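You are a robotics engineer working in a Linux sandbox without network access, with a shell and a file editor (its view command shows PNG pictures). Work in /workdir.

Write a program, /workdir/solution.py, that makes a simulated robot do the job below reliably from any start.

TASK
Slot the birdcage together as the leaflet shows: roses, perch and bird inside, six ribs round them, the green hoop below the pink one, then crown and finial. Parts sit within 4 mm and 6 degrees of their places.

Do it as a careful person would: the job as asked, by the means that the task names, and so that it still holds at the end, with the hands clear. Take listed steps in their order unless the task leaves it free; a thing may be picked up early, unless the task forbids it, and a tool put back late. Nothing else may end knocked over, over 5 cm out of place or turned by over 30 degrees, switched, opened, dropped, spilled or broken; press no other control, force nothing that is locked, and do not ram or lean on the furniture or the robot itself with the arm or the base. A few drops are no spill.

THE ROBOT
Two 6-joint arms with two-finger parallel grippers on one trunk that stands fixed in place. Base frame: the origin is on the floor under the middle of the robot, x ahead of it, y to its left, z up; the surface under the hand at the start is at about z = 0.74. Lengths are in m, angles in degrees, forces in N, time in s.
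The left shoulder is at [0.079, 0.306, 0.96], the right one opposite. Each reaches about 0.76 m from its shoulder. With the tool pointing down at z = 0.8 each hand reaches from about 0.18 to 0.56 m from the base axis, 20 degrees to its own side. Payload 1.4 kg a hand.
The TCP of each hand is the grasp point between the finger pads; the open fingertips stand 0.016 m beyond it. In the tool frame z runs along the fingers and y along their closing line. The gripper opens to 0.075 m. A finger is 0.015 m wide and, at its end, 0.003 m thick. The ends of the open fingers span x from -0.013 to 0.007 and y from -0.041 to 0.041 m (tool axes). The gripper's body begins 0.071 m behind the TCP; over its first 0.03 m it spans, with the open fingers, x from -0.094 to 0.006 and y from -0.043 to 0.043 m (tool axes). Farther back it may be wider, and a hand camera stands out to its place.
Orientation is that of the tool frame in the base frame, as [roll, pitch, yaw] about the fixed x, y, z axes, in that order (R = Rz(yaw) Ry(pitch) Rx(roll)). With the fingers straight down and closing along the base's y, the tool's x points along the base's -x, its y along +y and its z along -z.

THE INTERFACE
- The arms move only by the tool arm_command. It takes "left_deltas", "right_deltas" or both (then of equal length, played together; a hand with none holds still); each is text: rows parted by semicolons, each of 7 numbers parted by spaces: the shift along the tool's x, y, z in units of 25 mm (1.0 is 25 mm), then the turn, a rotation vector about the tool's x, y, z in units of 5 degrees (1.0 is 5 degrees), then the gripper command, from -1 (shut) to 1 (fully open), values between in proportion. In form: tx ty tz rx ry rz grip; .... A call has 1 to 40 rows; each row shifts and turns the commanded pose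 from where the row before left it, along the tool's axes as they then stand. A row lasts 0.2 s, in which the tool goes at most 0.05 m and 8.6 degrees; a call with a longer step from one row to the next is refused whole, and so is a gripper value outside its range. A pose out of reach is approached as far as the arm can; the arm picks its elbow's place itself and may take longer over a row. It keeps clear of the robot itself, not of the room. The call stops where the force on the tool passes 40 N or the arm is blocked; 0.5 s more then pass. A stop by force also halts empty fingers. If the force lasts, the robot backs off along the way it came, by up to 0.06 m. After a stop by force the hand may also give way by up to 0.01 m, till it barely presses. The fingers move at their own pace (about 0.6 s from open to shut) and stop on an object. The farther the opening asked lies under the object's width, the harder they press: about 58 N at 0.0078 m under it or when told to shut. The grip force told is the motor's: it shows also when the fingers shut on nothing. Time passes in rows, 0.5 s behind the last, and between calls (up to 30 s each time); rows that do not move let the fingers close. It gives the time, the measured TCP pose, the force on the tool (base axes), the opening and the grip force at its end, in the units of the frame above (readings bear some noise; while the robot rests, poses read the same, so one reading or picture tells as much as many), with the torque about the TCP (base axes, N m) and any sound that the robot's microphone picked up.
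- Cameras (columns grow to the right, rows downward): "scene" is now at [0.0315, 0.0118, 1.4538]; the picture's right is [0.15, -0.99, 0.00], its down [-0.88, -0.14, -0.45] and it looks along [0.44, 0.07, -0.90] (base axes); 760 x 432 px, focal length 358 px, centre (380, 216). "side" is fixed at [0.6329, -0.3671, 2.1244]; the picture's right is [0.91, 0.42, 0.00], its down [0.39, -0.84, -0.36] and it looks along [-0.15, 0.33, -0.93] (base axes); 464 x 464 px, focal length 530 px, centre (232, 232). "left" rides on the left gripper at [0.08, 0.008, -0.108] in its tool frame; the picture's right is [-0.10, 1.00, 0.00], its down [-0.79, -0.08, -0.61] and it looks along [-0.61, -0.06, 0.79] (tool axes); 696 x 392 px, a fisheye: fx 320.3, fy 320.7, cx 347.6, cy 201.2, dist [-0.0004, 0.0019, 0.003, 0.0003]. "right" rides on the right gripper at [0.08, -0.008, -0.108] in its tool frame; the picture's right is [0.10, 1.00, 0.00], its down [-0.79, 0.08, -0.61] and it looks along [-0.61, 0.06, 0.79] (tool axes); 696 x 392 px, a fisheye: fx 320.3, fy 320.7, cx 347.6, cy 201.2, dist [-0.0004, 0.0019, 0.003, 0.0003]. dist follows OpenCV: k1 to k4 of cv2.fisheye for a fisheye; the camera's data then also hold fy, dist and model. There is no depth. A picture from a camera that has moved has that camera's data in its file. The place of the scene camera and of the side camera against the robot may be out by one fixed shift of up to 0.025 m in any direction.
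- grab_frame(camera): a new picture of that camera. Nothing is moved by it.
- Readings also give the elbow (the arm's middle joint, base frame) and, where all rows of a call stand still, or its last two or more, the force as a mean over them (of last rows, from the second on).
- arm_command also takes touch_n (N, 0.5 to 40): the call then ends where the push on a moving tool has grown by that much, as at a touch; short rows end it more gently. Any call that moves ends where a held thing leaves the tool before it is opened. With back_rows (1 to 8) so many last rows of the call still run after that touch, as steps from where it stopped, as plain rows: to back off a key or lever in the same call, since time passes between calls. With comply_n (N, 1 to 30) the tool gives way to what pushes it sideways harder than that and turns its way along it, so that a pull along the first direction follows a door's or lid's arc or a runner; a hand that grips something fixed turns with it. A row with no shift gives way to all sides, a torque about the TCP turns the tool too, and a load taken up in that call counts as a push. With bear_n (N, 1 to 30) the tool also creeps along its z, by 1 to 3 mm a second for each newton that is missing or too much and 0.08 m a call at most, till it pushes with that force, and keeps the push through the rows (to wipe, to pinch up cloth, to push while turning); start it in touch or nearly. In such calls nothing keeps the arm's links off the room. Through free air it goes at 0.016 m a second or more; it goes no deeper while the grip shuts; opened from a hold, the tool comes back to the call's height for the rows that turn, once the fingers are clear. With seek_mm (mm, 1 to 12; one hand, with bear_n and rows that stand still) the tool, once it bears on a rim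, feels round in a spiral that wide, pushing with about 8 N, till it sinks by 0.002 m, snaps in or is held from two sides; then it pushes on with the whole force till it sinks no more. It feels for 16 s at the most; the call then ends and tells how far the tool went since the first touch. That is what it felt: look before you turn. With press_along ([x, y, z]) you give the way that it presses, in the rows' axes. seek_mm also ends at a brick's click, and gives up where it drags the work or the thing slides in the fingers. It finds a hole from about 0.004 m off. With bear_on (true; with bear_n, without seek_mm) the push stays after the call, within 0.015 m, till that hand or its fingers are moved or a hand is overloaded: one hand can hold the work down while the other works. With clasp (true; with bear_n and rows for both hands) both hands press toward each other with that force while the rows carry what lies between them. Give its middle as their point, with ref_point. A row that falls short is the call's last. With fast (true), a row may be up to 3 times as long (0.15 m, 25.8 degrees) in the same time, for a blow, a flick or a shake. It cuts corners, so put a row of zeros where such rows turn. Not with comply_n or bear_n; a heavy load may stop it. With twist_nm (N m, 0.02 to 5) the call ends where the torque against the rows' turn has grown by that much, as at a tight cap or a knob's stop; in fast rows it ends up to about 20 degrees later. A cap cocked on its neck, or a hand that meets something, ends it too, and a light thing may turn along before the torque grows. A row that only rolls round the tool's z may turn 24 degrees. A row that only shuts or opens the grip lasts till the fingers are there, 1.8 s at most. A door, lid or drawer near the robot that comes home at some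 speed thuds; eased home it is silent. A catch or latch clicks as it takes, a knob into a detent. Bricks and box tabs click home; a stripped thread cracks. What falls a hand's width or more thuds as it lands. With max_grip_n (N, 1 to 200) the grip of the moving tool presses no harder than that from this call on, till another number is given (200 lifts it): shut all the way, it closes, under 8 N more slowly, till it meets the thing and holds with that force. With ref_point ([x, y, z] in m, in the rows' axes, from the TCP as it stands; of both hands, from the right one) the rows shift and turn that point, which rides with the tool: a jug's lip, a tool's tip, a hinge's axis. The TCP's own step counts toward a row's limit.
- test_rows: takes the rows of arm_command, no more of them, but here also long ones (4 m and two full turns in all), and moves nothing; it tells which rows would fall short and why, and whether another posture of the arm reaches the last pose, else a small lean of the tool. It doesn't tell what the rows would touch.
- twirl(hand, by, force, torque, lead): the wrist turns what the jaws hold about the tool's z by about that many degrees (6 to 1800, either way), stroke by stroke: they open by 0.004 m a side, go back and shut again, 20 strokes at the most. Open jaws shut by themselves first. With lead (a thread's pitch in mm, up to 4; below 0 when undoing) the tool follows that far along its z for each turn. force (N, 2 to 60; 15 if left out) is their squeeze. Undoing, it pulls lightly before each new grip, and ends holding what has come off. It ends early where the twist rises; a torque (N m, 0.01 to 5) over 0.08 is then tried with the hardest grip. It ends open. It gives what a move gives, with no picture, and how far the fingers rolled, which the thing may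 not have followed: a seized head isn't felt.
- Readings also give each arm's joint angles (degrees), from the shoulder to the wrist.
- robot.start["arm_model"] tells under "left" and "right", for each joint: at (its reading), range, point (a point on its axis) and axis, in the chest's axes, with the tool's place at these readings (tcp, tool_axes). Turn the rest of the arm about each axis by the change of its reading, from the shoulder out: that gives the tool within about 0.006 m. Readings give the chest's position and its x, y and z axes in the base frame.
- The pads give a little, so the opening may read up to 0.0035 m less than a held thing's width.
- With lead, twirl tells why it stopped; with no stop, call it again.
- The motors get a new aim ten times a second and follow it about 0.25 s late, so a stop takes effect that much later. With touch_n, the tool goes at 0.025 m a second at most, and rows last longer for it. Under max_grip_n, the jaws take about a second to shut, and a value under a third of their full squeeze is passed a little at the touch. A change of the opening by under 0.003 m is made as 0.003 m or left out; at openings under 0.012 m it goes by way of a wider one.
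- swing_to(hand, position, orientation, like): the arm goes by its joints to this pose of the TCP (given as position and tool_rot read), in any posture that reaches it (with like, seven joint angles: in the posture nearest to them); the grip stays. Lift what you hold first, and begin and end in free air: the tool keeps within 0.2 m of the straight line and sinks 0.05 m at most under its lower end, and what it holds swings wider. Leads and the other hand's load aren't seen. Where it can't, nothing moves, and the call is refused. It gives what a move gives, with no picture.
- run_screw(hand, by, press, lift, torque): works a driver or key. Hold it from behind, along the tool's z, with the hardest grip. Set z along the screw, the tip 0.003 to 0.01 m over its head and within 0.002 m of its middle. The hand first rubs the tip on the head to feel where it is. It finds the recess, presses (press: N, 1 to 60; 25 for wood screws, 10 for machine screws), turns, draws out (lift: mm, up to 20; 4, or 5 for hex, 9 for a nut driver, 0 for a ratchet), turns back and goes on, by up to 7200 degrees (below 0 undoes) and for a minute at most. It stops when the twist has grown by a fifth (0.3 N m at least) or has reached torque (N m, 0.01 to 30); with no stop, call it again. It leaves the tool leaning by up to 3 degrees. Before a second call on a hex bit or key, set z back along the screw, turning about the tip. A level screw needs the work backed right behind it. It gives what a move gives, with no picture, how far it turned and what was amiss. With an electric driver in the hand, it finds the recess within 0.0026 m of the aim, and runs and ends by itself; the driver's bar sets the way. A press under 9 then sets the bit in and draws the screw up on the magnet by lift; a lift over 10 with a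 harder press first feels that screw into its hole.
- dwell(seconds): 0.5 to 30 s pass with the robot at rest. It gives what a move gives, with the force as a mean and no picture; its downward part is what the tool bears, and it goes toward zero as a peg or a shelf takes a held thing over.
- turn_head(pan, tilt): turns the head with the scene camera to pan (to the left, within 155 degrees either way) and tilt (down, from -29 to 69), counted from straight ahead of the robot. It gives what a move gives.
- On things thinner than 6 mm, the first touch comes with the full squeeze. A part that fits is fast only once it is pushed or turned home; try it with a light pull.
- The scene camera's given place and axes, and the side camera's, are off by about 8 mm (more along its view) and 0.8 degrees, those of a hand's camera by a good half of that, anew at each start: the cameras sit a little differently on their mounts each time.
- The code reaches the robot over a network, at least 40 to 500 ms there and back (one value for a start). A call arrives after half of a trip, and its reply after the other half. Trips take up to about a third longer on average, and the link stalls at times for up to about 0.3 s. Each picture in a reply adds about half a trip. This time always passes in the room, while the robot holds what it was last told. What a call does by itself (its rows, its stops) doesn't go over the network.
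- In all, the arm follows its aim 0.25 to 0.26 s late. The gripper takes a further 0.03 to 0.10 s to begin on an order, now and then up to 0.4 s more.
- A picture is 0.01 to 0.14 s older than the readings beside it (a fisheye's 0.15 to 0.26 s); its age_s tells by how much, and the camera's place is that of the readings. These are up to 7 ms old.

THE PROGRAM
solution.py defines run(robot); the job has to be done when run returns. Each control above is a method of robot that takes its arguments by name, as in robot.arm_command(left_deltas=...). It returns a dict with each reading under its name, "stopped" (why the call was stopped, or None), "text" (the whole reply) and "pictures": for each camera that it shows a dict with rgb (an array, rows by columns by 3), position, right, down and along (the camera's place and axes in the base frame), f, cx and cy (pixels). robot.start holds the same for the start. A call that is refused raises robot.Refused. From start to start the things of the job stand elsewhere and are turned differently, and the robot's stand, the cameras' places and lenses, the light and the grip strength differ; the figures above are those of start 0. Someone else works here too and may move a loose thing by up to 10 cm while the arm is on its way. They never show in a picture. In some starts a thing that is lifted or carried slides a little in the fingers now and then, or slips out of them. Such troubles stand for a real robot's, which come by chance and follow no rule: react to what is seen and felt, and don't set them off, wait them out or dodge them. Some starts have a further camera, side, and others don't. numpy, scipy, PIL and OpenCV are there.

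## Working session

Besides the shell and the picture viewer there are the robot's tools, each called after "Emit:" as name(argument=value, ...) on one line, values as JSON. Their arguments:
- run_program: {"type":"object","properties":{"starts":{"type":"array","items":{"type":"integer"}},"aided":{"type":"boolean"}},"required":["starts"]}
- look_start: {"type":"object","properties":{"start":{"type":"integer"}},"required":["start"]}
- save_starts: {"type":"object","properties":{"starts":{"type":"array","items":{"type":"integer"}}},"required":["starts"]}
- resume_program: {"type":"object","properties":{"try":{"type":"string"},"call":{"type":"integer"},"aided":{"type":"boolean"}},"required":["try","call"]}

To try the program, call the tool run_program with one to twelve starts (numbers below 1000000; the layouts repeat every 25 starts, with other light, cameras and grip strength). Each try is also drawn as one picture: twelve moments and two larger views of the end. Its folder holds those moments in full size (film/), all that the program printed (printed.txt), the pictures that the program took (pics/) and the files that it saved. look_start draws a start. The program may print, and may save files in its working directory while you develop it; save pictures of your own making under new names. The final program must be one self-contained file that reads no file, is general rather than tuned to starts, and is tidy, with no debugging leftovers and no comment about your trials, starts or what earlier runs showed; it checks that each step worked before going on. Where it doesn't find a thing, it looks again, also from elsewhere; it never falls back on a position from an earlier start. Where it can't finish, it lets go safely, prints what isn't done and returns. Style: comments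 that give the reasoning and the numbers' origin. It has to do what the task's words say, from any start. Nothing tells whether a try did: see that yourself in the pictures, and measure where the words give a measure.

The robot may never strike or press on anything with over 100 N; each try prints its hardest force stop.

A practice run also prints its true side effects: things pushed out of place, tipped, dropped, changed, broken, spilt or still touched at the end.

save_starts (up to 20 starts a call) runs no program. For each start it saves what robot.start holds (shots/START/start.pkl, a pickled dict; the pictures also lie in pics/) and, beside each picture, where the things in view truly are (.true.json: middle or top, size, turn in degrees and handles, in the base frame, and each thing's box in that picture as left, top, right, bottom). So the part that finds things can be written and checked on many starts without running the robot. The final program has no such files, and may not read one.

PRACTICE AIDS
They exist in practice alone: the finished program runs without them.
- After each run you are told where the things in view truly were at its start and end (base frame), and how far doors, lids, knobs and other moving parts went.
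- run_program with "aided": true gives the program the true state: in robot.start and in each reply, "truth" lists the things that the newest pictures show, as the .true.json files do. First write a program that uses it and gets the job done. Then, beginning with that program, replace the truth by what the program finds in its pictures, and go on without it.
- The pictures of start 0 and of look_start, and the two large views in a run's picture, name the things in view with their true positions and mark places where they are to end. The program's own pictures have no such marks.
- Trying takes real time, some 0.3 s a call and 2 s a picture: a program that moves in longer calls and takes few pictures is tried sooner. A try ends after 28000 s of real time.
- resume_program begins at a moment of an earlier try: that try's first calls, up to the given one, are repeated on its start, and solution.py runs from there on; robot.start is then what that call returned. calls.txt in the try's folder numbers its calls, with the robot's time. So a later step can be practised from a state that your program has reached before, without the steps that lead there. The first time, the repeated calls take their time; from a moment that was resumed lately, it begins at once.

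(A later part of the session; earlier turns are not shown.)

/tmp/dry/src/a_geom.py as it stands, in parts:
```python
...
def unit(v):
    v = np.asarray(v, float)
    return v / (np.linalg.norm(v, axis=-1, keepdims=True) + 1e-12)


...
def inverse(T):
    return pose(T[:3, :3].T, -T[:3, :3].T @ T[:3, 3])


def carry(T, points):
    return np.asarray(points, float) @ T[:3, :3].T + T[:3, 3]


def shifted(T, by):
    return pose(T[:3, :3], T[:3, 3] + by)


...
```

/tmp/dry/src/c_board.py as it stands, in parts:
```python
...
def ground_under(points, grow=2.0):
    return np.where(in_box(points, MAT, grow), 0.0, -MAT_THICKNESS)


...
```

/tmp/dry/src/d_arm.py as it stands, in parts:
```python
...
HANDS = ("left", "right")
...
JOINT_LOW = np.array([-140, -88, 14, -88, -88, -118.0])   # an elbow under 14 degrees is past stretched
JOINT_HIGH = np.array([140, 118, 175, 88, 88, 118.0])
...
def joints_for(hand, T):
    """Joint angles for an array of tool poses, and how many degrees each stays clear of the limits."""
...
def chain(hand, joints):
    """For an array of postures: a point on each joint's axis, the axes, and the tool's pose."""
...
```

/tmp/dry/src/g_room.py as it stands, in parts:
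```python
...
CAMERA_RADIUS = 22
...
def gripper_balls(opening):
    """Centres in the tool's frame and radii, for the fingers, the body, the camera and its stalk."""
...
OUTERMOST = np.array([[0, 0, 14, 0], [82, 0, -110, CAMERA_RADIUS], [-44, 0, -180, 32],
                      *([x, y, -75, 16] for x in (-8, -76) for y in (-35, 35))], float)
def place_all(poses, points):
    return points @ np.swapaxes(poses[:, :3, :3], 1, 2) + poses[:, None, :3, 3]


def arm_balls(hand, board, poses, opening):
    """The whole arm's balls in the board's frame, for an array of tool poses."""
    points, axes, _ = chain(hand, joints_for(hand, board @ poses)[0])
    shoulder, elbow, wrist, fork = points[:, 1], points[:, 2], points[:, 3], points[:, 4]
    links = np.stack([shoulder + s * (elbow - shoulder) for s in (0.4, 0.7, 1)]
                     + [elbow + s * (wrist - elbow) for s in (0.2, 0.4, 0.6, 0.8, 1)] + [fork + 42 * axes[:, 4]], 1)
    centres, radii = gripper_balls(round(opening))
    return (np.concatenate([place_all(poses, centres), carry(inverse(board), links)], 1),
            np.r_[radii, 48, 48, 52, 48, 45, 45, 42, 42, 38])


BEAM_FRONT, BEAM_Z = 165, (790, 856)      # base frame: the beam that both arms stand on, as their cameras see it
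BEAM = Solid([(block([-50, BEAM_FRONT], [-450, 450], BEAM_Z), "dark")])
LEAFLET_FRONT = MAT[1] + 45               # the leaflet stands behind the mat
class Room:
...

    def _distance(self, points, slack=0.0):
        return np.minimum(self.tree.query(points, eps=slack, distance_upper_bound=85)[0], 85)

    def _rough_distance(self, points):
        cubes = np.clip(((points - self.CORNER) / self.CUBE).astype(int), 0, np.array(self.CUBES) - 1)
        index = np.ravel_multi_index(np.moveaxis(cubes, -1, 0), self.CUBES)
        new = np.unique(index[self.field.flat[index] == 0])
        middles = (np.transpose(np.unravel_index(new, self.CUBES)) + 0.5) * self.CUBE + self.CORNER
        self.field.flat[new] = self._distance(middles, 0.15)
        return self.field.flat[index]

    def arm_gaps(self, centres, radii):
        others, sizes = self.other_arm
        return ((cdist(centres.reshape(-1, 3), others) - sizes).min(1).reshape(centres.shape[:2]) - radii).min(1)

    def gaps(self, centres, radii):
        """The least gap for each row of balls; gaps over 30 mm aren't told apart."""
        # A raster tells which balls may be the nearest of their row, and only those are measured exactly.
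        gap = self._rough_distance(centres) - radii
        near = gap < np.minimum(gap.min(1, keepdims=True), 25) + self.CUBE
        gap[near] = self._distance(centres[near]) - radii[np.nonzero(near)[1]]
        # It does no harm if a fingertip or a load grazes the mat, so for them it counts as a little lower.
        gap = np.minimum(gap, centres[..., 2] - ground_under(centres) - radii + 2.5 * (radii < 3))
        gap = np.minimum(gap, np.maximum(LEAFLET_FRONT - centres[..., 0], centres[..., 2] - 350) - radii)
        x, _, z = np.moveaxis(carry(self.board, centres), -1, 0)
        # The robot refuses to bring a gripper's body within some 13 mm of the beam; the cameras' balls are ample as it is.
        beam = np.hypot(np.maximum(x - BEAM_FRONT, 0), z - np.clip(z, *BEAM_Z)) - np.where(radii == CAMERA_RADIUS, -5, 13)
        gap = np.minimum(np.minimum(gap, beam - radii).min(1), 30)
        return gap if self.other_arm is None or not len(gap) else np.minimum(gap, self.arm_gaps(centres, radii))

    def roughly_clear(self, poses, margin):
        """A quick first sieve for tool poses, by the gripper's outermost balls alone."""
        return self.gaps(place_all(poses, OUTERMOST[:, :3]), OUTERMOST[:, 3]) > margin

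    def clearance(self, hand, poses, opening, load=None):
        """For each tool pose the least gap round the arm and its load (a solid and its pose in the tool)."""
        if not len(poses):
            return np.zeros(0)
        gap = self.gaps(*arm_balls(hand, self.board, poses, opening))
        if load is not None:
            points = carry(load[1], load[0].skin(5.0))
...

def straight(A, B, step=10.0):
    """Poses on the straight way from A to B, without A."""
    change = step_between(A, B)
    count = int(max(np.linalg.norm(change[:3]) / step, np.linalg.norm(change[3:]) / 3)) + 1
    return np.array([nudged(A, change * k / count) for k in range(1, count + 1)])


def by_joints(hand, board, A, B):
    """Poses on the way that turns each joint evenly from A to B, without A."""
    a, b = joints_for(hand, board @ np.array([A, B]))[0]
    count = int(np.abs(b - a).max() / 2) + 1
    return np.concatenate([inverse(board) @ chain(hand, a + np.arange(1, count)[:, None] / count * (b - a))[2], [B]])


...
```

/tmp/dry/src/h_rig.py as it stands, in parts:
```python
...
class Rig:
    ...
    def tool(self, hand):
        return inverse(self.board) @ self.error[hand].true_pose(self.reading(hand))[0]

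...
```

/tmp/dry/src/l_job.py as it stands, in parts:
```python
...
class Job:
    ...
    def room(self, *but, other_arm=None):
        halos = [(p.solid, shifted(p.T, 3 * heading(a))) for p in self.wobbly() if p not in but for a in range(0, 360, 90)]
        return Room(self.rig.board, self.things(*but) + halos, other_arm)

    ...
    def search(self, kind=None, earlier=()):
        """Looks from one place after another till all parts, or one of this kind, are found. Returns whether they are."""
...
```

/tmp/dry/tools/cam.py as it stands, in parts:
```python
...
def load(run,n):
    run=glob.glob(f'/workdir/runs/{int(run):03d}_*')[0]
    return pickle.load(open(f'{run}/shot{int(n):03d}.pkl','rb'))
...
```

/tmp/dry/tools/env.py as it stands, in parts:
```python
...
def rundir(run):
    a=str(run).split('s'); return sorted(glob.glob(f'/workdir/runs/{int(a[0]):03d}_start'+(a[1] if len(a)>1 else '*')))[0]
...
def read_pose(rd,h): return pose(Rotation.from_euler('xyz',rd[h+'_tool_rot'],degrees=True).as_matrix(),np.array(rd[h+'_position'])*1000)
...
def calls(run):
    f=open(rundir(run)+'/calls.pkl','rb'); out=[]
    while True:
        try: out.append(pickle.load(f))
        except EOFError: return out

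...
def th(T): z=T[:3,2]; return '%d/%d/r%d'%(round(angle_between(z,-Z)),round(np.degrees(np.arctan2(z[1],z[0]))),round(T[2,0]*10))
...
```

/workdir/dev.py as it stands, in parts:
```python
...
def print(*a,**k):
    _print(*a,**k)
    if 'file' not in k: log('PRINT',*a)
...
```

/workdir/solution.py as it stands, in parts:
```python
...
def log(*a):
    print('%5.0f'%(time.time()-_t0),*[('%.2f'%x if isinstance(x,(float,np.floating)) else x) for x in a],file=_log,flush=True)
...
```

View /workdir/v/a.png

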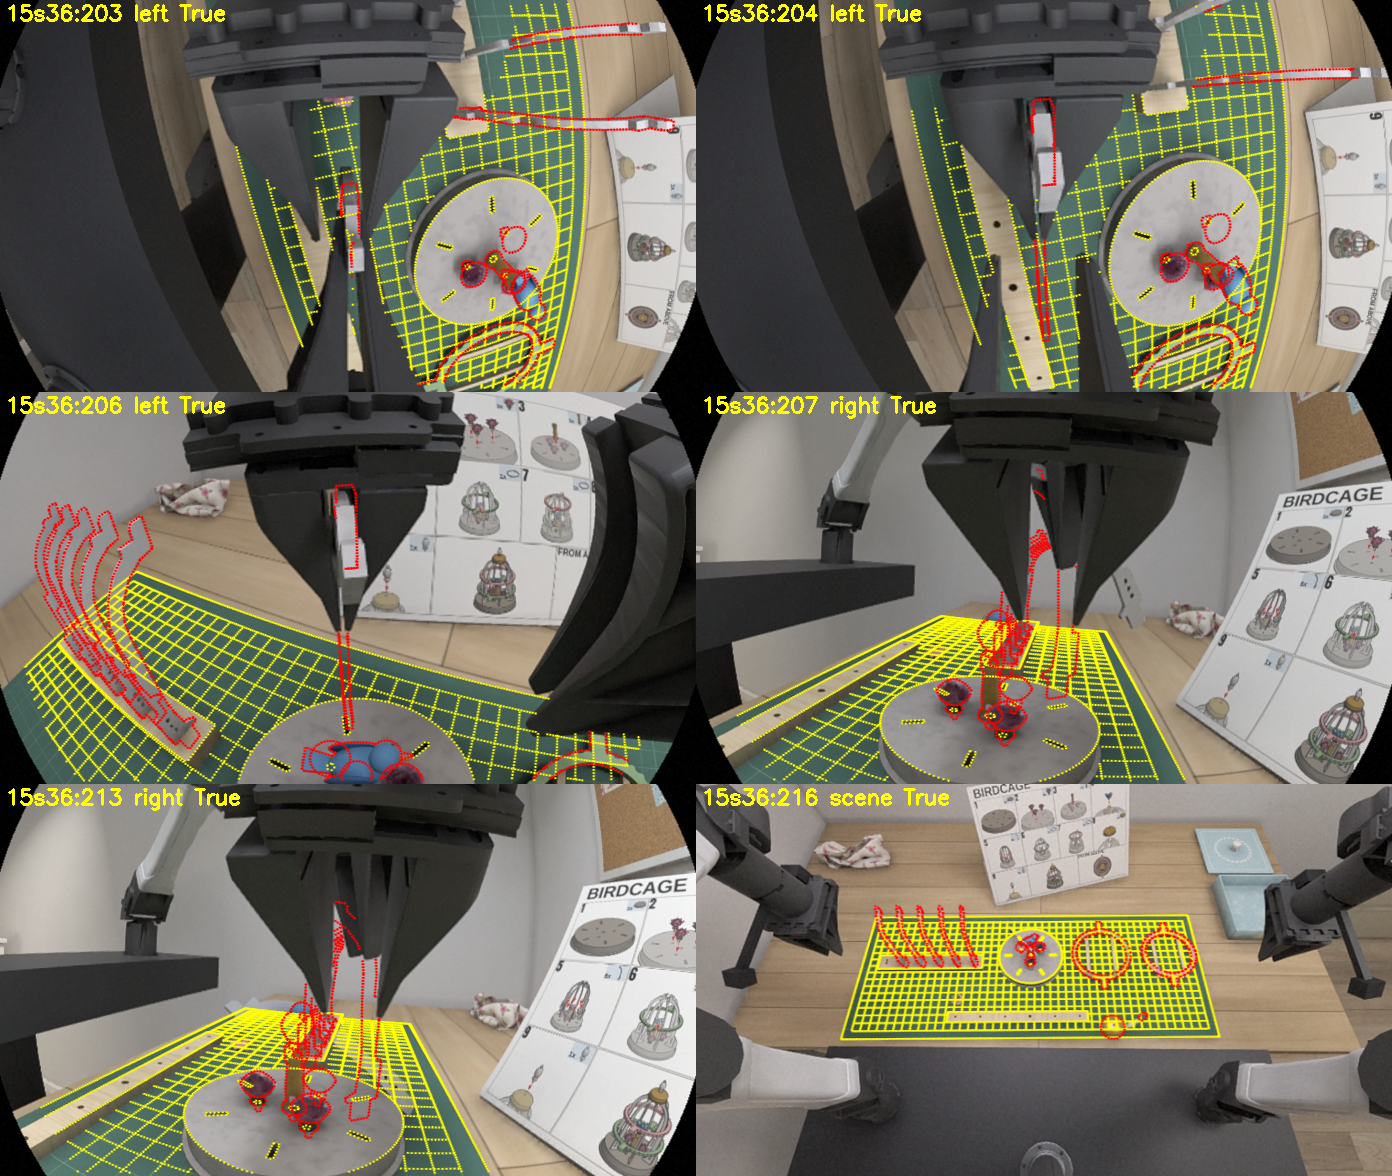

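```bash
cd /workdir && cp -r src src_v2 && python - <<'EOF'
import re
p='src/g_room.py'; s=open(p).read()
a=s.index('def arm_balls'); b=s.index('BEAM_FRONT, BEAM_Z')
s=s[:a]+'''def arm_balls(hand, board, poses, opening, load=None):
    """The whole arm's balls in the board's frame, for an array of tool poses. load: a solid and its pose in the tool."""
    points, axes, _ = chain(hand, joints_for(hand, board @ poses)[0])
    shoulder, elbow, wrist, fork = points[:, 1], points[:, 2], points[:, 3], points[:, 4]
    links = np.stack([shoulder + s * (elbow - shoulder) for s in (0.4, 0.7, 1)]
                     + [elbow + s * (wrist - elbow) for s in (0.2, 0.4, 0.6, 0.8, 1)]
                     + [fork + out * axes[:, 4] for out in (35, 58)], 1)               # the wrist's yaw motor
    centres, radii = gripper_balls(round(opening))
    if load is not None:
        skin = carry(load[1], load[0].skin(5.0))
        centres, radii = np.r_[centres, skin], np.r_[radii, np.zeros(len(skin))]
    return (np.concatenate([place_all(poses, centres), carry(inverse(board), links)], 1),
            np.r_[radii, 48, 48, 52, 48, 45, 45, 42, 42, 38, 40])


'''+s[b:]
a=s.index('    def _distance'); b=s.index('def straight')
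s=s[:a]+'''    def _distance(self, points, slack=0.0):
        return np.minimum(self.tree.query(points, eps=slack, distance_upper_bound=95)[0], 95)

    def _rough_distance(self, points):
        cubes = np.clip(((points - self.CORNER) / self.CUBE).astype(int), 0, np.array(self.CUBES) - 1)
        index = np.ravel_multi_index(np.moveaxis(cubes, -1, 0), self.CUBES)
        new = np.unique(index[self.field.flat[index] == 0])
        middles = (np.transpose(np.unravel_index(new, self.CUBES)) + 0.5) * self.CUBE + self.CORNER
        self.field.flat[new] = self._distance(middles, 0.15)
        return self.field.flat[index]

    def arm_gaps(self, centres, radii):
        others, sizes = self.other_arm
        return (cdist(centres.reshape(-1, 3), others) - sizes).min(1).reshape(centres.shape[:2]) - radii

    def ball_gaps(self, centres, radii, exact_under=None):
        """The gap round each ball of each row. It is exact for the row's nearest balls, or else under exact_under."""
        gap = self._rough_distance(centres) - radii
        near = gap < (np.minimum(gap.min(1, keepdims=True), 25) if exact_under is None else exact_under) + self.CUBE
        gap[near] = self._distance(centres[near]) - radii[np.nonzero(near)[1]]
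        # It does no harm if a fingertip or a load grazes the mat, so for them it counts as a little lower.
        gap = np.minimum(gap, centres[..., 2] - ground_under(centres) - radii + 2.5 * (radii < 3))
        gap = np.minimum(gap, np.maximum(LEAFLET_FRONT - centres[..., 0], centres[..., 2] - 350) - radii)
        x, _, z = np.moveaxis(carry(self.board, centres), -1, 0)
        # The robot refuses to bring a gripper's body within some 13 mm of the beam; the cameras' balls are ample as it is.
        beam = np.hypot(np.maximum(x - BEAM_FRONT, 0), z - np.clip(z, *BEAM_Z)) - np.where(radii == CAMERA_RADIUS, -5, 13)
        gap = np.minimum(gap, beam - radii)
        return gap if self.other_arm is None or not len(gap) else np.minimum(gap, self.arm_gaps(centres, radii))

    def gaps(self, centres, radii):
        """The least gap for each row of balls; gaps over 30 mm aren't told apart."""
        return np.minimum(self.ball_gaps(centres, radii).min(1), 30)

    def roughly_clear(self, poses, margin):
        """A quick first sieve for tool poses, by the gripper's outermost balls alone."""
        return self.gaps(place_all(poses, OUTERMOST[:, :3]), OUTERMOST[:, 3]) > margin

    def clearance(self, hand, poses, opening, load=None):
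        """For each tool pose the least gap round the arm and its load."""
        return self.gaps(*arm_balls(hand, self.board, poses, opening, load)) if len(poses) else np.zeros(0)


'''+s[b:]
a=s.index('def by_joints')
s=s[:a]+'''def evenly(a, b):
    """Postures at most 2 degrees apart that turn each joint evenly from a to b, without a."""
    count = int(np.abs(b - a).max() / 2) + 1
    return a + np.arange(1, count + 1)[:, None] / count * (b - a)


def grow_route(starts, goals, free):
    """Postures from one of the starts to one of the goals with free(a, b) between each two, or None.

    Two trees grow towards random postures and towards each other till they meet (RRT-Connect)."""
    trees, dice = [[[q] for q in starts], [[q] for q in goals]], np.random.default_rng(2)

    def extend(tree, target):
        route = min(tree, key=lambda r: np.abs(r[-1] - target).max())
        for q in [*evenly(route[-1], target)[5:-1:6], target]:
            if not free(route[-1], q):
                return route, False
            route = [*route, q]
            tree.append(route)
        return route, True

    for k in range(400):
        target = starts[0] + dice.random() * (goals[0] - starts[0]) + dice.normal(0, 15 + k / 10, 6)
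        one, _ = extend(trees[k % 2], np.clip(target, JOINT_LOW + 20, JOINT_HIGH - 10))
        two, met = extend(trees[1 - k % 2], one[-1])
        if met:
            rest = (one + two[-2::-1])[::-1 if k % 2 else 1]
            route = [rest.pop(0)]
            while rest:
                rest = rest[next(j for j in reversed(range(len(rest))) if j == 0 or free(route[-1], rest[j])):]
                route.append(rest.pop(0))
            return route
    return None


def find_way(room, hand, A, B, opening, load=None, share=1.0):
    """A way from A to B that stays in reach and keeps its distance from everything, or None.

    The hand and its load keep 20 mm off and the arm's links 28, or a share of that. Near either end a ball may come
    12 mm closer than it is there, but no closer than the closest of them; further on it has to gain room steadily."""
    ends, radii = arm_balls(hand, room.board, np.array([A, B]), opening, load)
    gaps, wanted = room.ball_gaps(ends, radii, 40), np.where(radii > 25, 28, 20) * share
    at_ends = np.maximum(gaps.min(1, keepdims=True), gaps - 12 / share ** 2) - 1.5
    least_room = min(3.0, *joints_for(hand, room.board @ np.array([A, B]))[1]) - 1

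    def fine(way):
        if joints_for(hand, room.board @ way)[1].min() < least_room:
            return False
        for k in range(min(4, len(way))):
            centres = arm_balls(hand, room.board, way[k::4], opening, load)[0]
            away = np.linalg.norm(centres[:, None] - ends, axis=-1)
            need = np.minimum(wanted, (at_ends + 0.25 * share * np.maximum(away - 25, 0)).min(1))
            if (room.ball_gaps(centres, radii, need) < need).any():
                return False
        return True

    def poses(postures):
        return inverse(room.board) @ chain(hand, postures)[2]

    def exits(T):
        """Postures that a straight move up or back along the fingers leads to."""
        moves = ((40, 0), (15, 40), (90, 0), (60, 60), (150, 0), (130, 70), (220, 30))
        stops = [U for up, back in moves for U in [shifted(T, Z * up - T[:3, 2] * back)] if fine(straight(T, U))]
        return joints_for(hand, room.board @ np.array([T, *stops]))[0]

    def free(a, b):
        return fine(poses(evenly(a, b)))

    starts, goals = exits(A), exits(B)
    pairs = sorted(itertools.product(starts, goals), key=lambda p: np.abs(np.diff([starts[0], *p, goals[0]], axis=0)).max(1).sum())
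    route = next((pair for pair in pairs if free(*pair)), None) or grow_route(starts, goals, free)
    if route is None:
        return find_way(room, hand, A, B, opening, load, 0.5) if share == 1 else None
    return np.concatenate([straight(A, poses(route[0])), *(poses(evenly(a, b)) for a, b in zip(route, route[1:])),
                           straight(poses(route[-1]), B)])
'''
open(p,'w').write(s)
EOF
export OMP_NUM_THREADS=1 OPENBLAS_NUM_THREADS=1; python tools/t43.py 15s42:58 15s42:7 15s36:246 15s39:57
```

```text
(no output)
```

View /workdir/v/a.png

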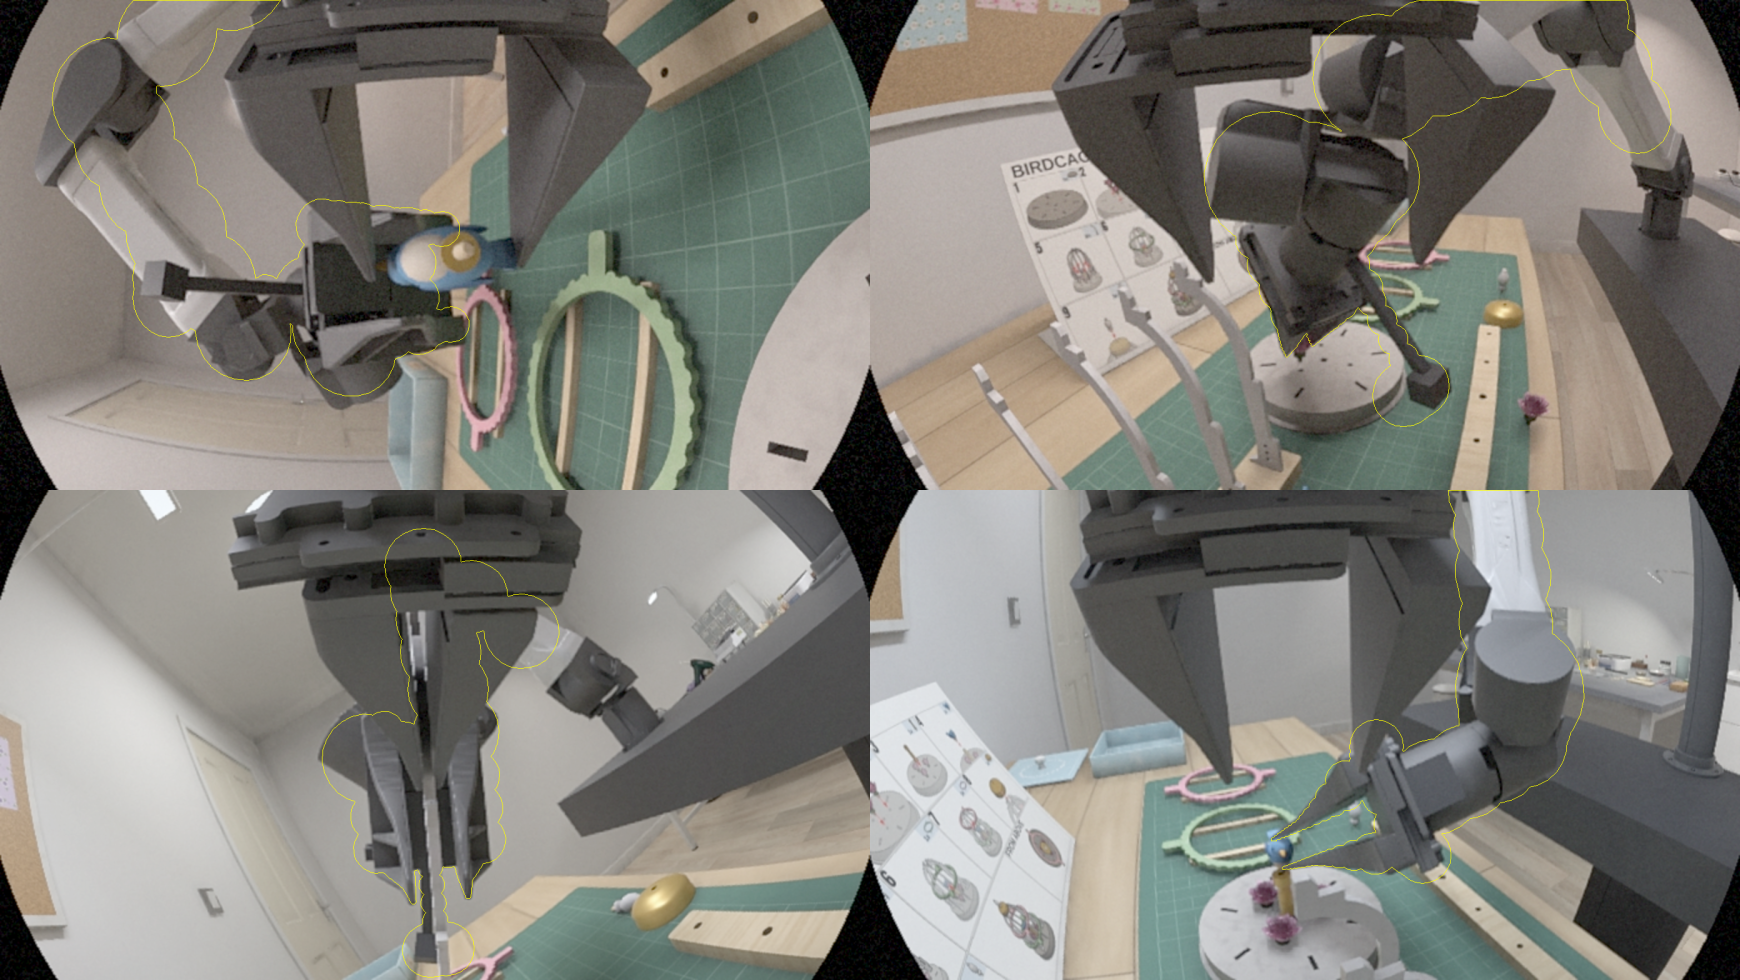

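```bash
cd /workdir && sed -i 's/for out in (35, 58)\]/for out in (35, 62)]/; s/42, 42, 38, 40\])/42, 42, 38, 42])/' src/g_room.py && cat tools/env.py tools/t42.py
```

```text
import sys,glob,pickle,time,json,os
for _f in sorted(glob.glob('/workdir/src/*.py')): exec(compile(open(_f).read(),_f,'exec'))
np.set_printoptions(precision=2,suppress=True,linewidth=200)
_o=dict(globals()); exec(open('/workdir/tools/old_board.py').read(),_o); old_locate=_o['locate_camera']
def rundir(run):
    a=str(run).split('s'); return sorted(glob.glob(f'/workdir/runs/{int(a[0]):03d}_start'+(a[1] if len(a)>1 else '*')))[0]
def load(run,n): return pickle.load(open(f'{rundir(run)}/shot{int(n):03d}.pkl','rb'))
def start(s): return pickle.load(open(f'/workdir/shots/{s}/start.pkl','rb'))
def truth(s):
    out={}
    for f in sorted(glob.glob(f'/workdir/shots/{s%25}/pics/*.true.json')):
        for t in json.load(open(f))['things']: out[(t['name'],tuple(t['centre']))]=t
    return list(out.values())
def true_board(s):
    t=[t for t in truth(s) if t['name']=='green hoop'][0]; c=np.array(t['centre'])*1000
    return pose(p=[c[0]-10,c[1]+187,746])
def read_pose(rd,h): return pose(Rotation.from_euler('xyz',rd[h+'_tool_rot'],degrees=True).as_matrix(),np.array(rd[h+'_position'])*1000)
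_s=open('/workdir/tools/meas.py').read(); exec(_s[_s.index('def ortho'):_s.index('def loc6')])
def loc(run,n):
    d=load(run,n); v=View(d['pic']); B=true_board(int(rundir(run).split('start')[1])); g=inverse(B)@v.told
    r=old_locate(v,g,(12,3)); v.T=r[0] if r else g; v.ok=r is not None; v.read=d['read']; v.tool=inverse(B)@read_pose(d['read'],d['cam']) if d['cam'] in('left','right') else None; v.guess=g; v.hand=d['cam']
    v.opening=d['read'][d['cam']+'_grip_width']*1000 if d['cam'] in HANDS else 0; balance(v)
    return v
def balance(v):
    w=white_of(v); v.balanced=v.rgb/(w if w is not None else np.float32([180,180,180])); return v
def overlay(v,items,centre,half=34,S=300,screens=(),gamma=.75,dots=True):
    c=v.pixels(centre); h=half*v.f[0]/np.linalg.norm(centre-v.T[:3,3]); k=2*h/S; sg=-1 if v.dist is not None else 1
    im=cv2.warpAffine(v.rgb[:,:,::-1].copy(),np.array([[sg*k,0,c[0]-sg*h],[0,sg*k,c[1]-sg*h]]),(S,S),flags=cv2.INTER_CUBIC|cv2.WARP_INVERSE_MAP)
    im=np.uint8(255*np.clip(im/255,0,1)**gamma).copy()
    for j,(solid,T) in enumerate(items):
        for p in (v.pixels(outline(solid,T,v,[*v.screens,*screens],2.5)[0])-c)*sg/k+S/2: cv2.circle(im,tuple(np.int32(p*16)),12,((0,0,255),(0,255,255),(255,255,0))[j%3],-1,cv2.LINE_AA,4)
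    return im
def shot(run,n):
    d=load(run,n); v=View(d['pic']); v.T=d['T']; v.tool=d['tool']; v.located=d['located']; v.balanced=v.rgb/d['white']; v.opening=d['opening']; v.hand=d['cam']; v.d=d; v.n=n
    v.screens=[(gripper_solid(round(v.opening)),v.tool)] if v.tool is not None else []
    if 'screens' in d: v.screens=[(gripper_solid(o),T) for o,T in d['screens']]+[(BEAM,inverse(d['board']))]; v.arms=d['arms']; v.parts=d['parts']
    return v
def calls(run):
    f=open(rundir(run)+'/calls.pkl','rb'); out=[]
    while True:
        try: out.append(pickle.load(f))
        except EOFError: return out

def known(v,*but): return [(FIXTURES,np.eye(4))]+[(SOLIDS[k],T) for i,(k,T,_) in enumerate(v.parts) if T is not None and i not in but]
def ps(T): return 'None' if T is None else '%s tilt %.1f yaw %.1f'%(T[:3,3].round(1),angle_between(T[:3,2],Z),np.degrees(np.arctan2(T[1,0],T[0,0])))
def th(T): z=T[:3,2]; return '%d/%d/r%d'%(round(angle_between(z,-Z)),round(np.degrees(np.arctan2(z[1],z[0]))),round(T[2,0]*10))
def gs(s): return '%s w%s @%s %s open %s c%.1f'%(s.hand[0],s.grasp and s.grasp.width,s.grasp and carry(s.grasp.G,Z*7).round().astype(int).tolist(),th(s.tool) if s.tool is not None else '',s.opening,s.cost)
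def montage(ims,cols=4,name='a'):
    ims=list(ims)
    while len(ims)%cols: ims.append(0*ims[0])
    cv2.imwrite('/workdir/v/%s.png'%name,np.vstack([np.hstack(ims[i:i+cols]) for i in range(0,len(ims),cols)]))
import re,glob,sys,numpy as np
np.set_printoptions(precision=1,suppress=True)
E={"rose": 8, "perch": 10, "bird": 8, "rib": 18, "green": 52, "pink": 24, "crown": 10, "finial": 8}
tot={}
for f in sorted(sum((glob.glob('/workdir/runs/%03d_*/log.txt'%int(a)) for a in sys.argv[1:] if a.isdigit()),[])):
    kind=None; last=None; cmds=[]; first=True; nfail=0
    for l in open(f):
        m=re.search(r'FILL \d+ (\w+)',l)
        if m: kind=m[1]; nfail=0
        m=re.search(r' insert (\w) w(\d+) @\[(.*?)\] (\S+)',l)
        if m: st=m[1]+' '+m[4]+' '+m[3].replace(' ',''); last=None; first=True
        m=re.search(r'#(\d+) arm \w (\d+) (\{.*?\})? *F \[(.*?)\]',l)
        if m: cmds.append((int(m[1]),int(m[2]),m[3] or '',m[4]))
        m=re.search(r'=measure sup (\S+) dP \[(.*?)\] tip \[(.*?)\] h (\S+) lean \[(.*?)\]',l)
        if m:
            cur=(np.array(m[3].split(),float),float(m[4]),np.array(m[5].split(),float))
            if last is not None and len(cmds)==1 and cmds[0][1]>=6 and "10}" in cmds[0][2] and E[kind]<last[1]<E[kind]+5.6:
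                ok=cur[1]<1.4 and np.linalg.norm(cur[0])<5; half=cur[1]<E[kind]-3 and np.linalg.norm(cur[0])<3
                t=tot.setdefault(kind,[0,0]); 
                if nfail==0: t[0]+=ok or half; t[1]+=1
                if ('all' in sys.argv or not(ok or half)) and nfail<3: print(f.split('/')[3],kind,cmds[0][0],st,'before',last[0],last[1],'after',cur[0],cur[1],cur[2],'F',cmds[0][3],'OK' if ok else 'half' if half else 'FAIL')
                nfail+=not(ok or half)
            last=cur
        if '=measure' in l: cmds=[]
print(tot)
```

```bash
cd /workdir && export OMP_NUM_THREADS=1 OPENBLAS_NUM_THREADS=1 && cat > tools/t44.py <<'EOF'
# push stats with readings: commanded dz, read dz, part dh; horizontal read drift
import re
exec(open('/workdir/tools/env.py').read())
np.set_printoptions(precision=1,suppress=True)
E={"rose": 8, "perch": 10, "bird": 8, "rib": 18, "green": 52, "pink": 24, "crown": 10, "finial": 8}
for run in sys.argv[1:]:
    f=rundir(run)+'/log.txt'; C=calls(run)
    kind=None; last=None; cmds=[]
    for l in open(f):
        m=re.search(r'FILL \d+ (\w+)',l)
        if m: kind=m[1]; nf=0
        m=re.search(r' insert (\w) w(\d+) @\[(.*?)\] (\S+)',l)
        if m: st=m[1]+' '+m[4]; last=None
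        m=re.search(r'#(\d+) arm \w (\d+) (\{.*?\})? *F \[(.*?)\]',l)
        if m: cmds.append((int(m[1]),int(m[2]),m[3] or '',m[4]))
        m=re.search(r'=measure sup (\S+) dP \[(.*?)\] tip \[(.*?)\] h (\S+) lean \[(.*?)\]',l)
        if m:
            cur=(np.array(m[3].split(),float),float(m[4]),np.array(m[5].split(),float))
            if last is not None and len(cmds)==1 and cmds[0][1]>=6 and "10}" in cmds[0][2] and E[kind]<last[1]<E[kind]+5.6 and nf<4:
                n=cmds[0][0]; name,k,r=C[n-1]; h='left' if 'left_deltas' in k else 'right'
                r0=next(c[2] for c in C[n-2::-1] if c[0]=='arm_command'); A=read_pose(r0,h); B=read_pose(r,h)
                rows=np.array([x.split() for x in k[h+'_deltas'].split(';')],float); d=A[:3,:3]@rows[:,:3].sum(0)*25
                hd=unit(A[:3,2]*[1,1,0]); got=(B-A)[:3,3]; nf+=1
                ok=cur[1]<1.4 and np.linalg.norm(cur[0])<5
                print(run,kind[:5],n,st,'cmd %.1f read %.1f part %.1f | short %.1f fwd %.1f side %.1f'%(d[2],got[2],cur[1]-last[1],got[2]-d[2],got@hd,got@np.cross(Z,hd)),'tip',last[0],cur[0],'h %.1f'%cur[1],'F',cmds[0][3],'STOP' if r['stopped'] else '','' if ok else 'FAIL')
            last=cur
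        if '=measure' in l: cmds=[]
EOF
python tools/t44.py 15s39 15s42 15s36 15s48 | cut -c1-190
```

```text
15s39 rose 21 r 44/60/r-7 cmd -12.5 read -10.2 part -10.5 | short 2.3 fwd -0.5 side 1.0 tip [-0.3  1.2] [-0.7 -0.7] h 0.0 F -2.  0.  3. STOP 
15s39 rose 45 r 1/14/r0 cmd -10.8 read -7.5 part -6.9 | short 3.3 fwd -0.8 side -0.6 tip [-0.8 -0.1] [ 0.3 -0.2] h 1.9 F -0. -1.  0.  FAIL
15s39 rose 79 l 43/0/r-7 cmd -12.2 read -9.7 part -9.2 | short 2.5 fwd -1.0 side -1.1 tip [-0.8  0.7] [-0.7  0.6] h 1.0 F -0.  0.  0.  
15s39 perch 104 r 63/32/r-9 cmd -13.4 read -12.7 part -12.3 | short 0.7 fwd 0.6 side 0.5 tip [0.5 0.7] [-0.   0.9] h -0.9 F -2. -2.  3.  
15s39 bird 131 r 68/-15/r-5 cmd -12.4 read -3.7 part -2.7 | short 8.7 fwd 2.3 side -0.8 tip [-0.8 -0.4] [ 2.9 -3.3] h 7.7 F 0. 0. 4.  FAIL
15s39 bird 146 r 68/-15/r-5 cmd -11.7 read -10.3 part -9.9 | short 1.4 fwd 0.4 side 0.8 tip [-0.1  0.5] [ 1.4 -0. ] h -0.2 F -1.  0.  2.  
15s39 bird 169 r 16/-77/r-3 cmd -12.3 read -10.6 part -10.6 | short 1.7 fwd 0.0 side 1.8 tip [-1.  -0.1] [ 1.1 -1.2] h -0.3 F 2. 1. 4.  
15s39 rib 205 r 75/30/r-10 cmd -22.9 read -20.4 part -20.0 | short 2.5 fwd 0.6 side 0.1 tip [-0.4  0.8] [0.6 2.1] h 0.9 F -5. -2.  6.  
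15s39 rib 240 r 74/59/r-10 cmd -22.7 read -21.2 part -20.3 | short 1.5 fwd 1.3 side 0.2 tip [-0.5 -0.7] [0.1 0.4] h 0.4 F -1. -0.  4.  
15s39 rib 263 r 46/90/r-7 cmd -22.5 read -20.9 part -20.1 | short 1.6 fwd 0.8 side 0.5 tip [ 0.3 -0.9] [0.3 0.2] h 0.4 F  1. -2.  6.  
15s39 rib 286 r 46/31/r-7 cmd -22.7 read -20.5 part -20.2 | short 2.2 fwd 0.9 side -0.3 tip [0.2 0.4] [0.8 1.1] h 0.6 F -0. -1.  1. STOP 
15s39 rib 311 l 60/-30/r-9 cmd -21.6 read -6.0 part -6.5 | short 15.6 fwd 1.1 side -1.2 tip [0.4 0.5] [0.3 0.3] h 13.1 F  2. -1. -1. STOP FAIL
15s39 rib 339 l 45/-90/r-7 cmd -22.8 read -20.5 part -19.7 | short 2.3 fwd 0.8 side -1.6 tip [ 0.5 -0.2] [-0.1 -0.9] h 1.1 F -0.  0.  4.  
15s39 green 368 r 36/-1/r-6 cmd -14.0 read -13.7 part -13.3 | short 0.3 fwd 0.9 side -1.1 tip [ 0.5 -0.4] [ 1.  -0.8] h 41.0 F  0. -1.  0.  FAIL
15s39 pink 393 r 36/-1/r-6 cmd -14.0 read -13.1 part -13.1 | short 0.9 fwd 1.5 side 0.1 tip [0.5 0.1] [ 2.7 -1. ] h 13.1 F -0. -1.  0.  FAIL
15s39 crown 426 r 16/91/r3 cmd -14.0 read -13.1 part -12.9 | short 0.9 fwd -0.6 side 0.1 tip [-0.2 -0. ] [ 0.5 -1.5] h 0.2 F 3. 0. 0.  
15s39 finia 450 l 48/-75/r-7 cmd -10.9 read -3.0 part -0.9 | short 7.9 fwd 4.3 side 2.9 tip [-0.7 -0.2] [ 3.7 -5.8] h 8.0 F  2. -2.  4.  FAIL
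15s39 finia 464 l 48/-75/r-7 cmd -13.0 read -10.8 part -10.7 | short 2.2 fwd 0.3 side 0.0 tip [0.4 0. ] [ 0.4 -0.9] h 0.3 F  2. -1.  1.  
15s42 rose 24 r 44/-30/r-7 cmd -12.3 read -10.7 part -10.3 | short 1.6 fwd 0.1 side -0.7 tip [0.7 0.3] [-0.7  0.5] h -0.0 F -1. -2.  1.  
15s42 rose 54 l 44/-31/r-7 cmd -13.1 read -3.3 part -3.1 | short 9.8 fwd 1.4 side 0.6 tip [0.2 0.3] [1.4 0.2] h 8.0 F -1. -1.  3. STOP FAIL
15s42 rose 62 l 44/-31/r-7 cmd -12.6 read -10.6 part -10.3 | short 2.0 fwd -0.3 side -0.2 tip [1.  0.4] [-0.2  0.3] h 0.3 F -0.  1.  1.  
15s42 rose 86 r 55/58/r-8 cmd -12.3 read -6.6 part -6.3 | short 5.7 fwd -0.3 side -0.2 tip [-0.5 -1.1] [-0.6 -1.1] h 4.0 F -1. -1.  1. STOP FAIL
15s42 perch 126 l 73/-60/r-10 cmd -14.3 read -13.7 part -13.8 | short 0.6 fwd -0.2 side 0.7 tip [ 0.6 -0.2] [2.3 0.7] h -1.5 F -1.  1.  3.  
15s42 bird 163 r 29/113/r-5 cmd -11.4 read -9.9 part -10.0 | short 1.5 fwd -0.1 side -0.3 tip [0.8 0.4] [ 0.2 -0.4] h -0.6 F -1.  0.  2.  
15s42 rib 197 r 47/30/r-7 cmd -21.9 read -19.1 part -18.7 | short 2.8 fwd 0.7 side 0.2 tip [ 0.7 -0.4] [1.7 0.8] h 1.2 F 0. 0. 2.  
15s42 rib 234 r 74/62/r-10 cmd -21.9 read -19.7 part -19.1 | short 2.2 fwd 1.0 side -1.4 tip [-1.   0.8] [1.7 1.7] h 0.8 F -2.  0.  2.  
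15s42 rib 257 r 60/90/r-9 cmd -21.9 read -17.5 part -17.2 | short 4.4 fwd 2.0 side -0.2 tip [ 0.4 -1. ] [0.9 1.7] h 2.7 F -0. -0.  3.  FAIL
15s42 rib 283 r 60/29/r-9 cmd -21.6 read -18.2 part -18.0 | short 3.4 fwd 2.5 side 1.7 tip [ 0.5 -0.2] [2.3 2.4] h 1.6 F -1. -0.  4.  FAIL
15s42 rib 290 r 60/29/r-9 cmd -21.7 read -21.3 part -20.3 | short 0.4 fwd 0.4 side -0.0 tip [ 0.4 -0.2] [2.1 2.1] h -0.5 F -1. -0.  1.  
15s42 rib 302 r 60/29/r-9 cmd -22.2 read -9.3 part -8.7 | short 12.9 fwd 2.2 side 2.3 tip [ 1.2 -1.2] [1.1 1.3] h 11.5 F -1. -0.  0. STOP FAIL
15s42 rib 325 r 62/31/r-9 cmd -23.2 read -20.9 part -20.3 | short 2.3 fwd 0.5 side 0.4 tip [0.5 0.1] [0.4 0.4] h 0.9 F -1.  0.  2.  
15s42 rib 346 l 61/-30/r-9 cmd -23.0 read -22.4 part -21.5 | short 0.6 fwd -0.1 side -0.9 tip [0.3 0.4] [0.6 0.2] h -0.5 F -1.  1.  4.  
15s42 rib 369 l 45/-91/r-7 cmd -22.4 read -20.4 part -19.7 | short 2.0 fwd 0.1 side -0.7 tip [ 0.6 -0.9] [ 0.4 -0.2] h 0.7 F -0.  0.  6.  
15s42 green 418 l 70/0/r-9 cmd -14.0 read -13.8 part -13.9 | short 0.2 fwd -0.0 side -0.2 tip [ 0.2 -0. ] [-0.8 -1.2] h 40.2 F 0. 0. 1.  FAIL
15s42 pink 443 r 36/0/r-6 cmd -14.0 read -14.6 part -14.6 | short -0.6 fwd -0.2 side 0.2 tip [ 1.  -0.4] [ 2.2 -1.3] h 12.1 F -0. -0.  1.  FAIL
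15s42 crown 470 r 30/30/r-5 cmd -13.7 read -12.8 part -12.3 | short 0.9 fwd 1.0 side -0.8 tip [0.8 0.3] [ 2.7 -1.1] h -0.6 F 0. 1. 2.  
15s42 finia 494 l 49/-75/r-8 cmd -12.5 read -10.5 part -9.6 | short 2.0 fwd 2.6 side 0.9 tip [-0.1 -1. ] [ 1.4 -4.6] h 0.9 F -2.  2. -0.  
15s42 finia 502 l 49/-75/r-8 cmd -12.5 read -3.5 part -2.6 | short 9.0 fwd 5.8 side 2.3 tip [-0.4  0.3] [ 4.3 -6.3] h 7.9 F  1. -0.  6.  FAIL
15s42 finia 517 l 49/-75/r-8 cmd -12.2 read -3.9 part -2.5 | short 8.3 fwd 6.3 side 3.4 tip [ 0.1 -0.5] [ 5.8 -6.8] h 7.7 F  2. -1.  4.  FAIL
15s42 finia 532 l 49/-75/r-8 cmd -10.9 read -1.8 part -0.8 | short 9.1 fwd 5.1 side 1.9 tip [0.3 1.9] [ 4.8 -2.6] h 8.1 F  2. -1.  4.  FAIL
15s36 rose 28 r 52/-15/r-8 cmd -11.2 read -9.6 part -9.1 | short 1.6 fwd 1.7 side -0.3 tip [-0.6 -0.3] [-0.1  0.3] h 0.1 F -1. -1.  1.  
15s36 rose 72 r 57/90/r-8 cmd -12.4 read -10.8 part -10.7 | short 1.6 fwd 0.2 side 0.4 tip [ 0. -1.] [ 0.6 -6.4] h -0.3 F -2. -2.  2.  FAIL
15s36 rose 98 r 58/30/r-8 cmd -12.2 read -10.7 part -10.1 | short 1.5 fwd 0.7 side 0.1 tip [ 0.2 -0.2] [1.3 0.6] h 0.1 F -2. -1.  3.  
15s36 rose 138 r 60/60/r-9 cmd -11.1 read -9.5 part -8.8 | short 1.6 fwd 0.4 side -0.5 tip [-0.5 -0.1] [0.6 0.5] h 0.3 F -1. -0.  2.  
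15s36 perch 177 r 73/46/r-10 cmd -14.3 read -5.7 part -4.3 | short 8.6 fwd 2.9 side -0.2 tip [ 0.2 -0.1] [0.7 0.7] h 8.0 F -1. -1.  3.  FAIL
15s36 perch 191 r 73/46/r-10 cmd -14.8 read -6.5 part -6.3 | short 8.3 fwd 2.7 side -1.0 tip [-0.2 -0.2] [-0.1 -0.5] h 6.5 F -2. -2.  4.  FAIL
15s36 perch 226 r 73/46/r-10 cmd -13.7 read -12.4 part -12.7 | short 1.3 fwd 0.6 side 0.3 tip [-0.2 -0.6] [0.4 0.1] h -1.0 F  0. -0.  1.  
15s36 bird 266 r 16/96/r-3 cmd -12.8 read -11.2 part -11.2 | short 1.6 fwd 0.5 side 0.3 tip [0.9 0.5] [0.6 0.8] h -0.4 F  1. -0.  2.  
15s36 rib 312 r 75/30/r-10 cmd -23.1 read -5.2 part -1.7 | short 17.9 fwd 5.9 side 1.3 tip [1.  0.8] [15.4 11.4] h 19.4 F -2. -2.  6.  FAIL
15s36 rib 325 r 75/30/r-10 cmd -23.9 read -3.6 part 0.6 | short 20.3 fwd 8.7 side -0.7 tip [0.2 1.5] [18.9 12.7] h 22.5 F -4. -4.  8.  FAIL
15s36 rib 338 r 75/30/r-10 cmd -24.4 read -2.1 part 2.1 | short 22.3 fwd 8.8 side -0.4 tip [1.1 0.1] [20.2 11.7] h 24.5 F -1. -0.  9.  FAIL
15s36 rib 361 r 75/30/r-10 cmd -24.3 read -4.4 part -0.5 | short 19.9 fwd 6.1 side -1.5 tip [1.8 2.9] [18.1 11.7] h 21.8 F -1. -1. 12.  FAIL
15s48 rose 21 l 44/0/r-7 cmd -12.7 read -11.0 part -10.9 | short 1.7 fwd 0.0 side -0.5 tip [-0.3  0.4] [ 0.2 -0.3] h -0.2 F -2.  0.  3.  
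15s48 rose 45 r 44/60/r-7 cmd -12.8 read -11.7 part -11.0 | short 1.1 fwd -0.1 side -1.4 tip [-0.5 -0.3] [-0.  -0.5] h -0.2 F -2. -2.  6.  
15s48 rose 78 l 9/44/r2 cmd -12.1 read -10.9 part -10.1 | short 1.2 fwd 0.4 side 0.3 tip [-0.6  0. ] [-0.4 -0.6] h 0.0 F  2. -2.  5.  
15s48 perch 122 r 72/46/r-10 cmd -15.1 read -14.5 part -14.2 | short 0.6 fwd 0.1 side 1.3 tip [-0.3  0.3] [ 0.5 -0.1] h -1.1 F -0. -1.  2.  
15s48 bird 147 r 66/83/r-4 cmd -10.9 read -9.2 part -8.2 | short 1.7 fwd -0.5 side -0.1 tip [-1.   0.1] [-1.4  0.2] h 0.7 F -1. -0.  2.  
15s48 bird 171 r 60/110/r-9 cmd -11.9 read -10.4 part -9.9 | short 1.5 fwd 0.6 side -0.9 tip [ 0.3 -0.5] [0.2 1. ] h -0.0 F  0. -0.  2.  
15s48 rib 205 r 90/30/r-10 cmd -21.7 read -20.7 part -20.1 | short 1.0 fwd 0.5 side -0.2 tip [-0.3 -0.3] [ 1.6 -0. ] h -0.4 F -3. -2.  4.  
```

```bash
cd /workdir && export OMP_NUM_THREADS=1 OPENBLAS_NUM_THREADS=1 && cat > tools/t45.py <<'EOF'
# located vs. share of mat samples in view, for hand shots
exec(open('/workdir/tools/env.py').read())
SP=np.array([(x,y,0.) for x in range(-200,141,40) for y in range(-440,441,40)])
rows=[]
for run in sys.argv[1:]:
    for f in sorted(glob.glob(rundir(run)+'/shot*.pkl'))[:230]:
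        d=pickle.load(open(f,'rb'))
        if d['cam'] not in HANDS: continue
        T=d['T']; c=carry(inverse(T),SP); r=np.linalg.norm(c,axis=1)
        inside=(np.abs(np.degrees(np.arctan2(c[:,1],np.hypot(c[:,0],c[:,2]))))<34)&(np.abs(np.degrees(np.arctan2(c[:,0],c[:,2])))<55)
        w=np.sum(inside*T[2,3]/r**3)*1600   # steradians of mat
        rows.append((w,d['located'],th(d['tool']),int(T[2,3]),run,f[-7:-4],d['hold'] and d['hold'][0]==d['cam']))
rows.sort(key=lambda r:r[0])
for lo,hi in ((0,.01),(.01,.03),(.03,.06),(.06,.1),(.1,.15),(.15,.2),(.2,.3),(.3,.5),(.5,9)):
    k=[r for r in rows if lo<=r[0]<hi]; print(lo,hi,len(k),sum(not r[1] for r in k),'unlocated', [r[2:6] for r in k if not r[1]][:4] if lo>=.06 else '')
EOF
python tools/t45.py 15s39 15s42 15s36 15s48; for s in 39 42 36 48; do awk '/FILL/{k=$4} /=measure/{print k,$4}' runs/015_start$s/log.txt; done | sort -k1,1 -k2,2n | awk '{a[$1]=a[$1]" "$2; n[$1]++} END{for(k in a){split(a[k],v," "); print k,n[k],v[1],v[2],v[3],v[4],v[5],"p10",v[int(n[k]/10)+1],"med",v[int(n[k]/2)+1]}}'
```

```text
0 0.01 8 8 unlocated 
0.01 0.03 9 9 unlocated 
0.03 0.06 40 40 unlocated 
0.06 0.1 9 1 unlocated [('75/30/r-10', 93, '15s39', '084')]
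0.1 0.15 4 0 unlocated []
0.15 0.2 12 0 unlocated []
0.2 0.3 80 0 unlocated []
0.3 0.5 121 0 unlocated []
0.5 9 459 0 unlocated []
rose 66 0.58 0.60 0.62 0.63 0.64 p10 0.66 med 0.75
crown 9 0.79 0.80 0.82 0.83 0.85 p10 0.79 med 0.85
finial 198 0.47 0.50 0.55 0.56 0.58 p10 0.60 med 0.65
rib 139 0.14 0.17 0.21 0.21 0.31 p10 0.46 med 0.67
pink 10 0.88 0.89 0.89 0.91 0.91 p10 0.89 med 0.91
perch 34 0.72 0.76 0.83 0.83 0.83 p10 0.83 med 0.90
bird 32 0.55 0.57 0.58 0.58 0.58 p10 0.58 med 0.67
green 14 0.83 0.85 0.86 0.87 0.87 p10 0.85 med 0.88
```

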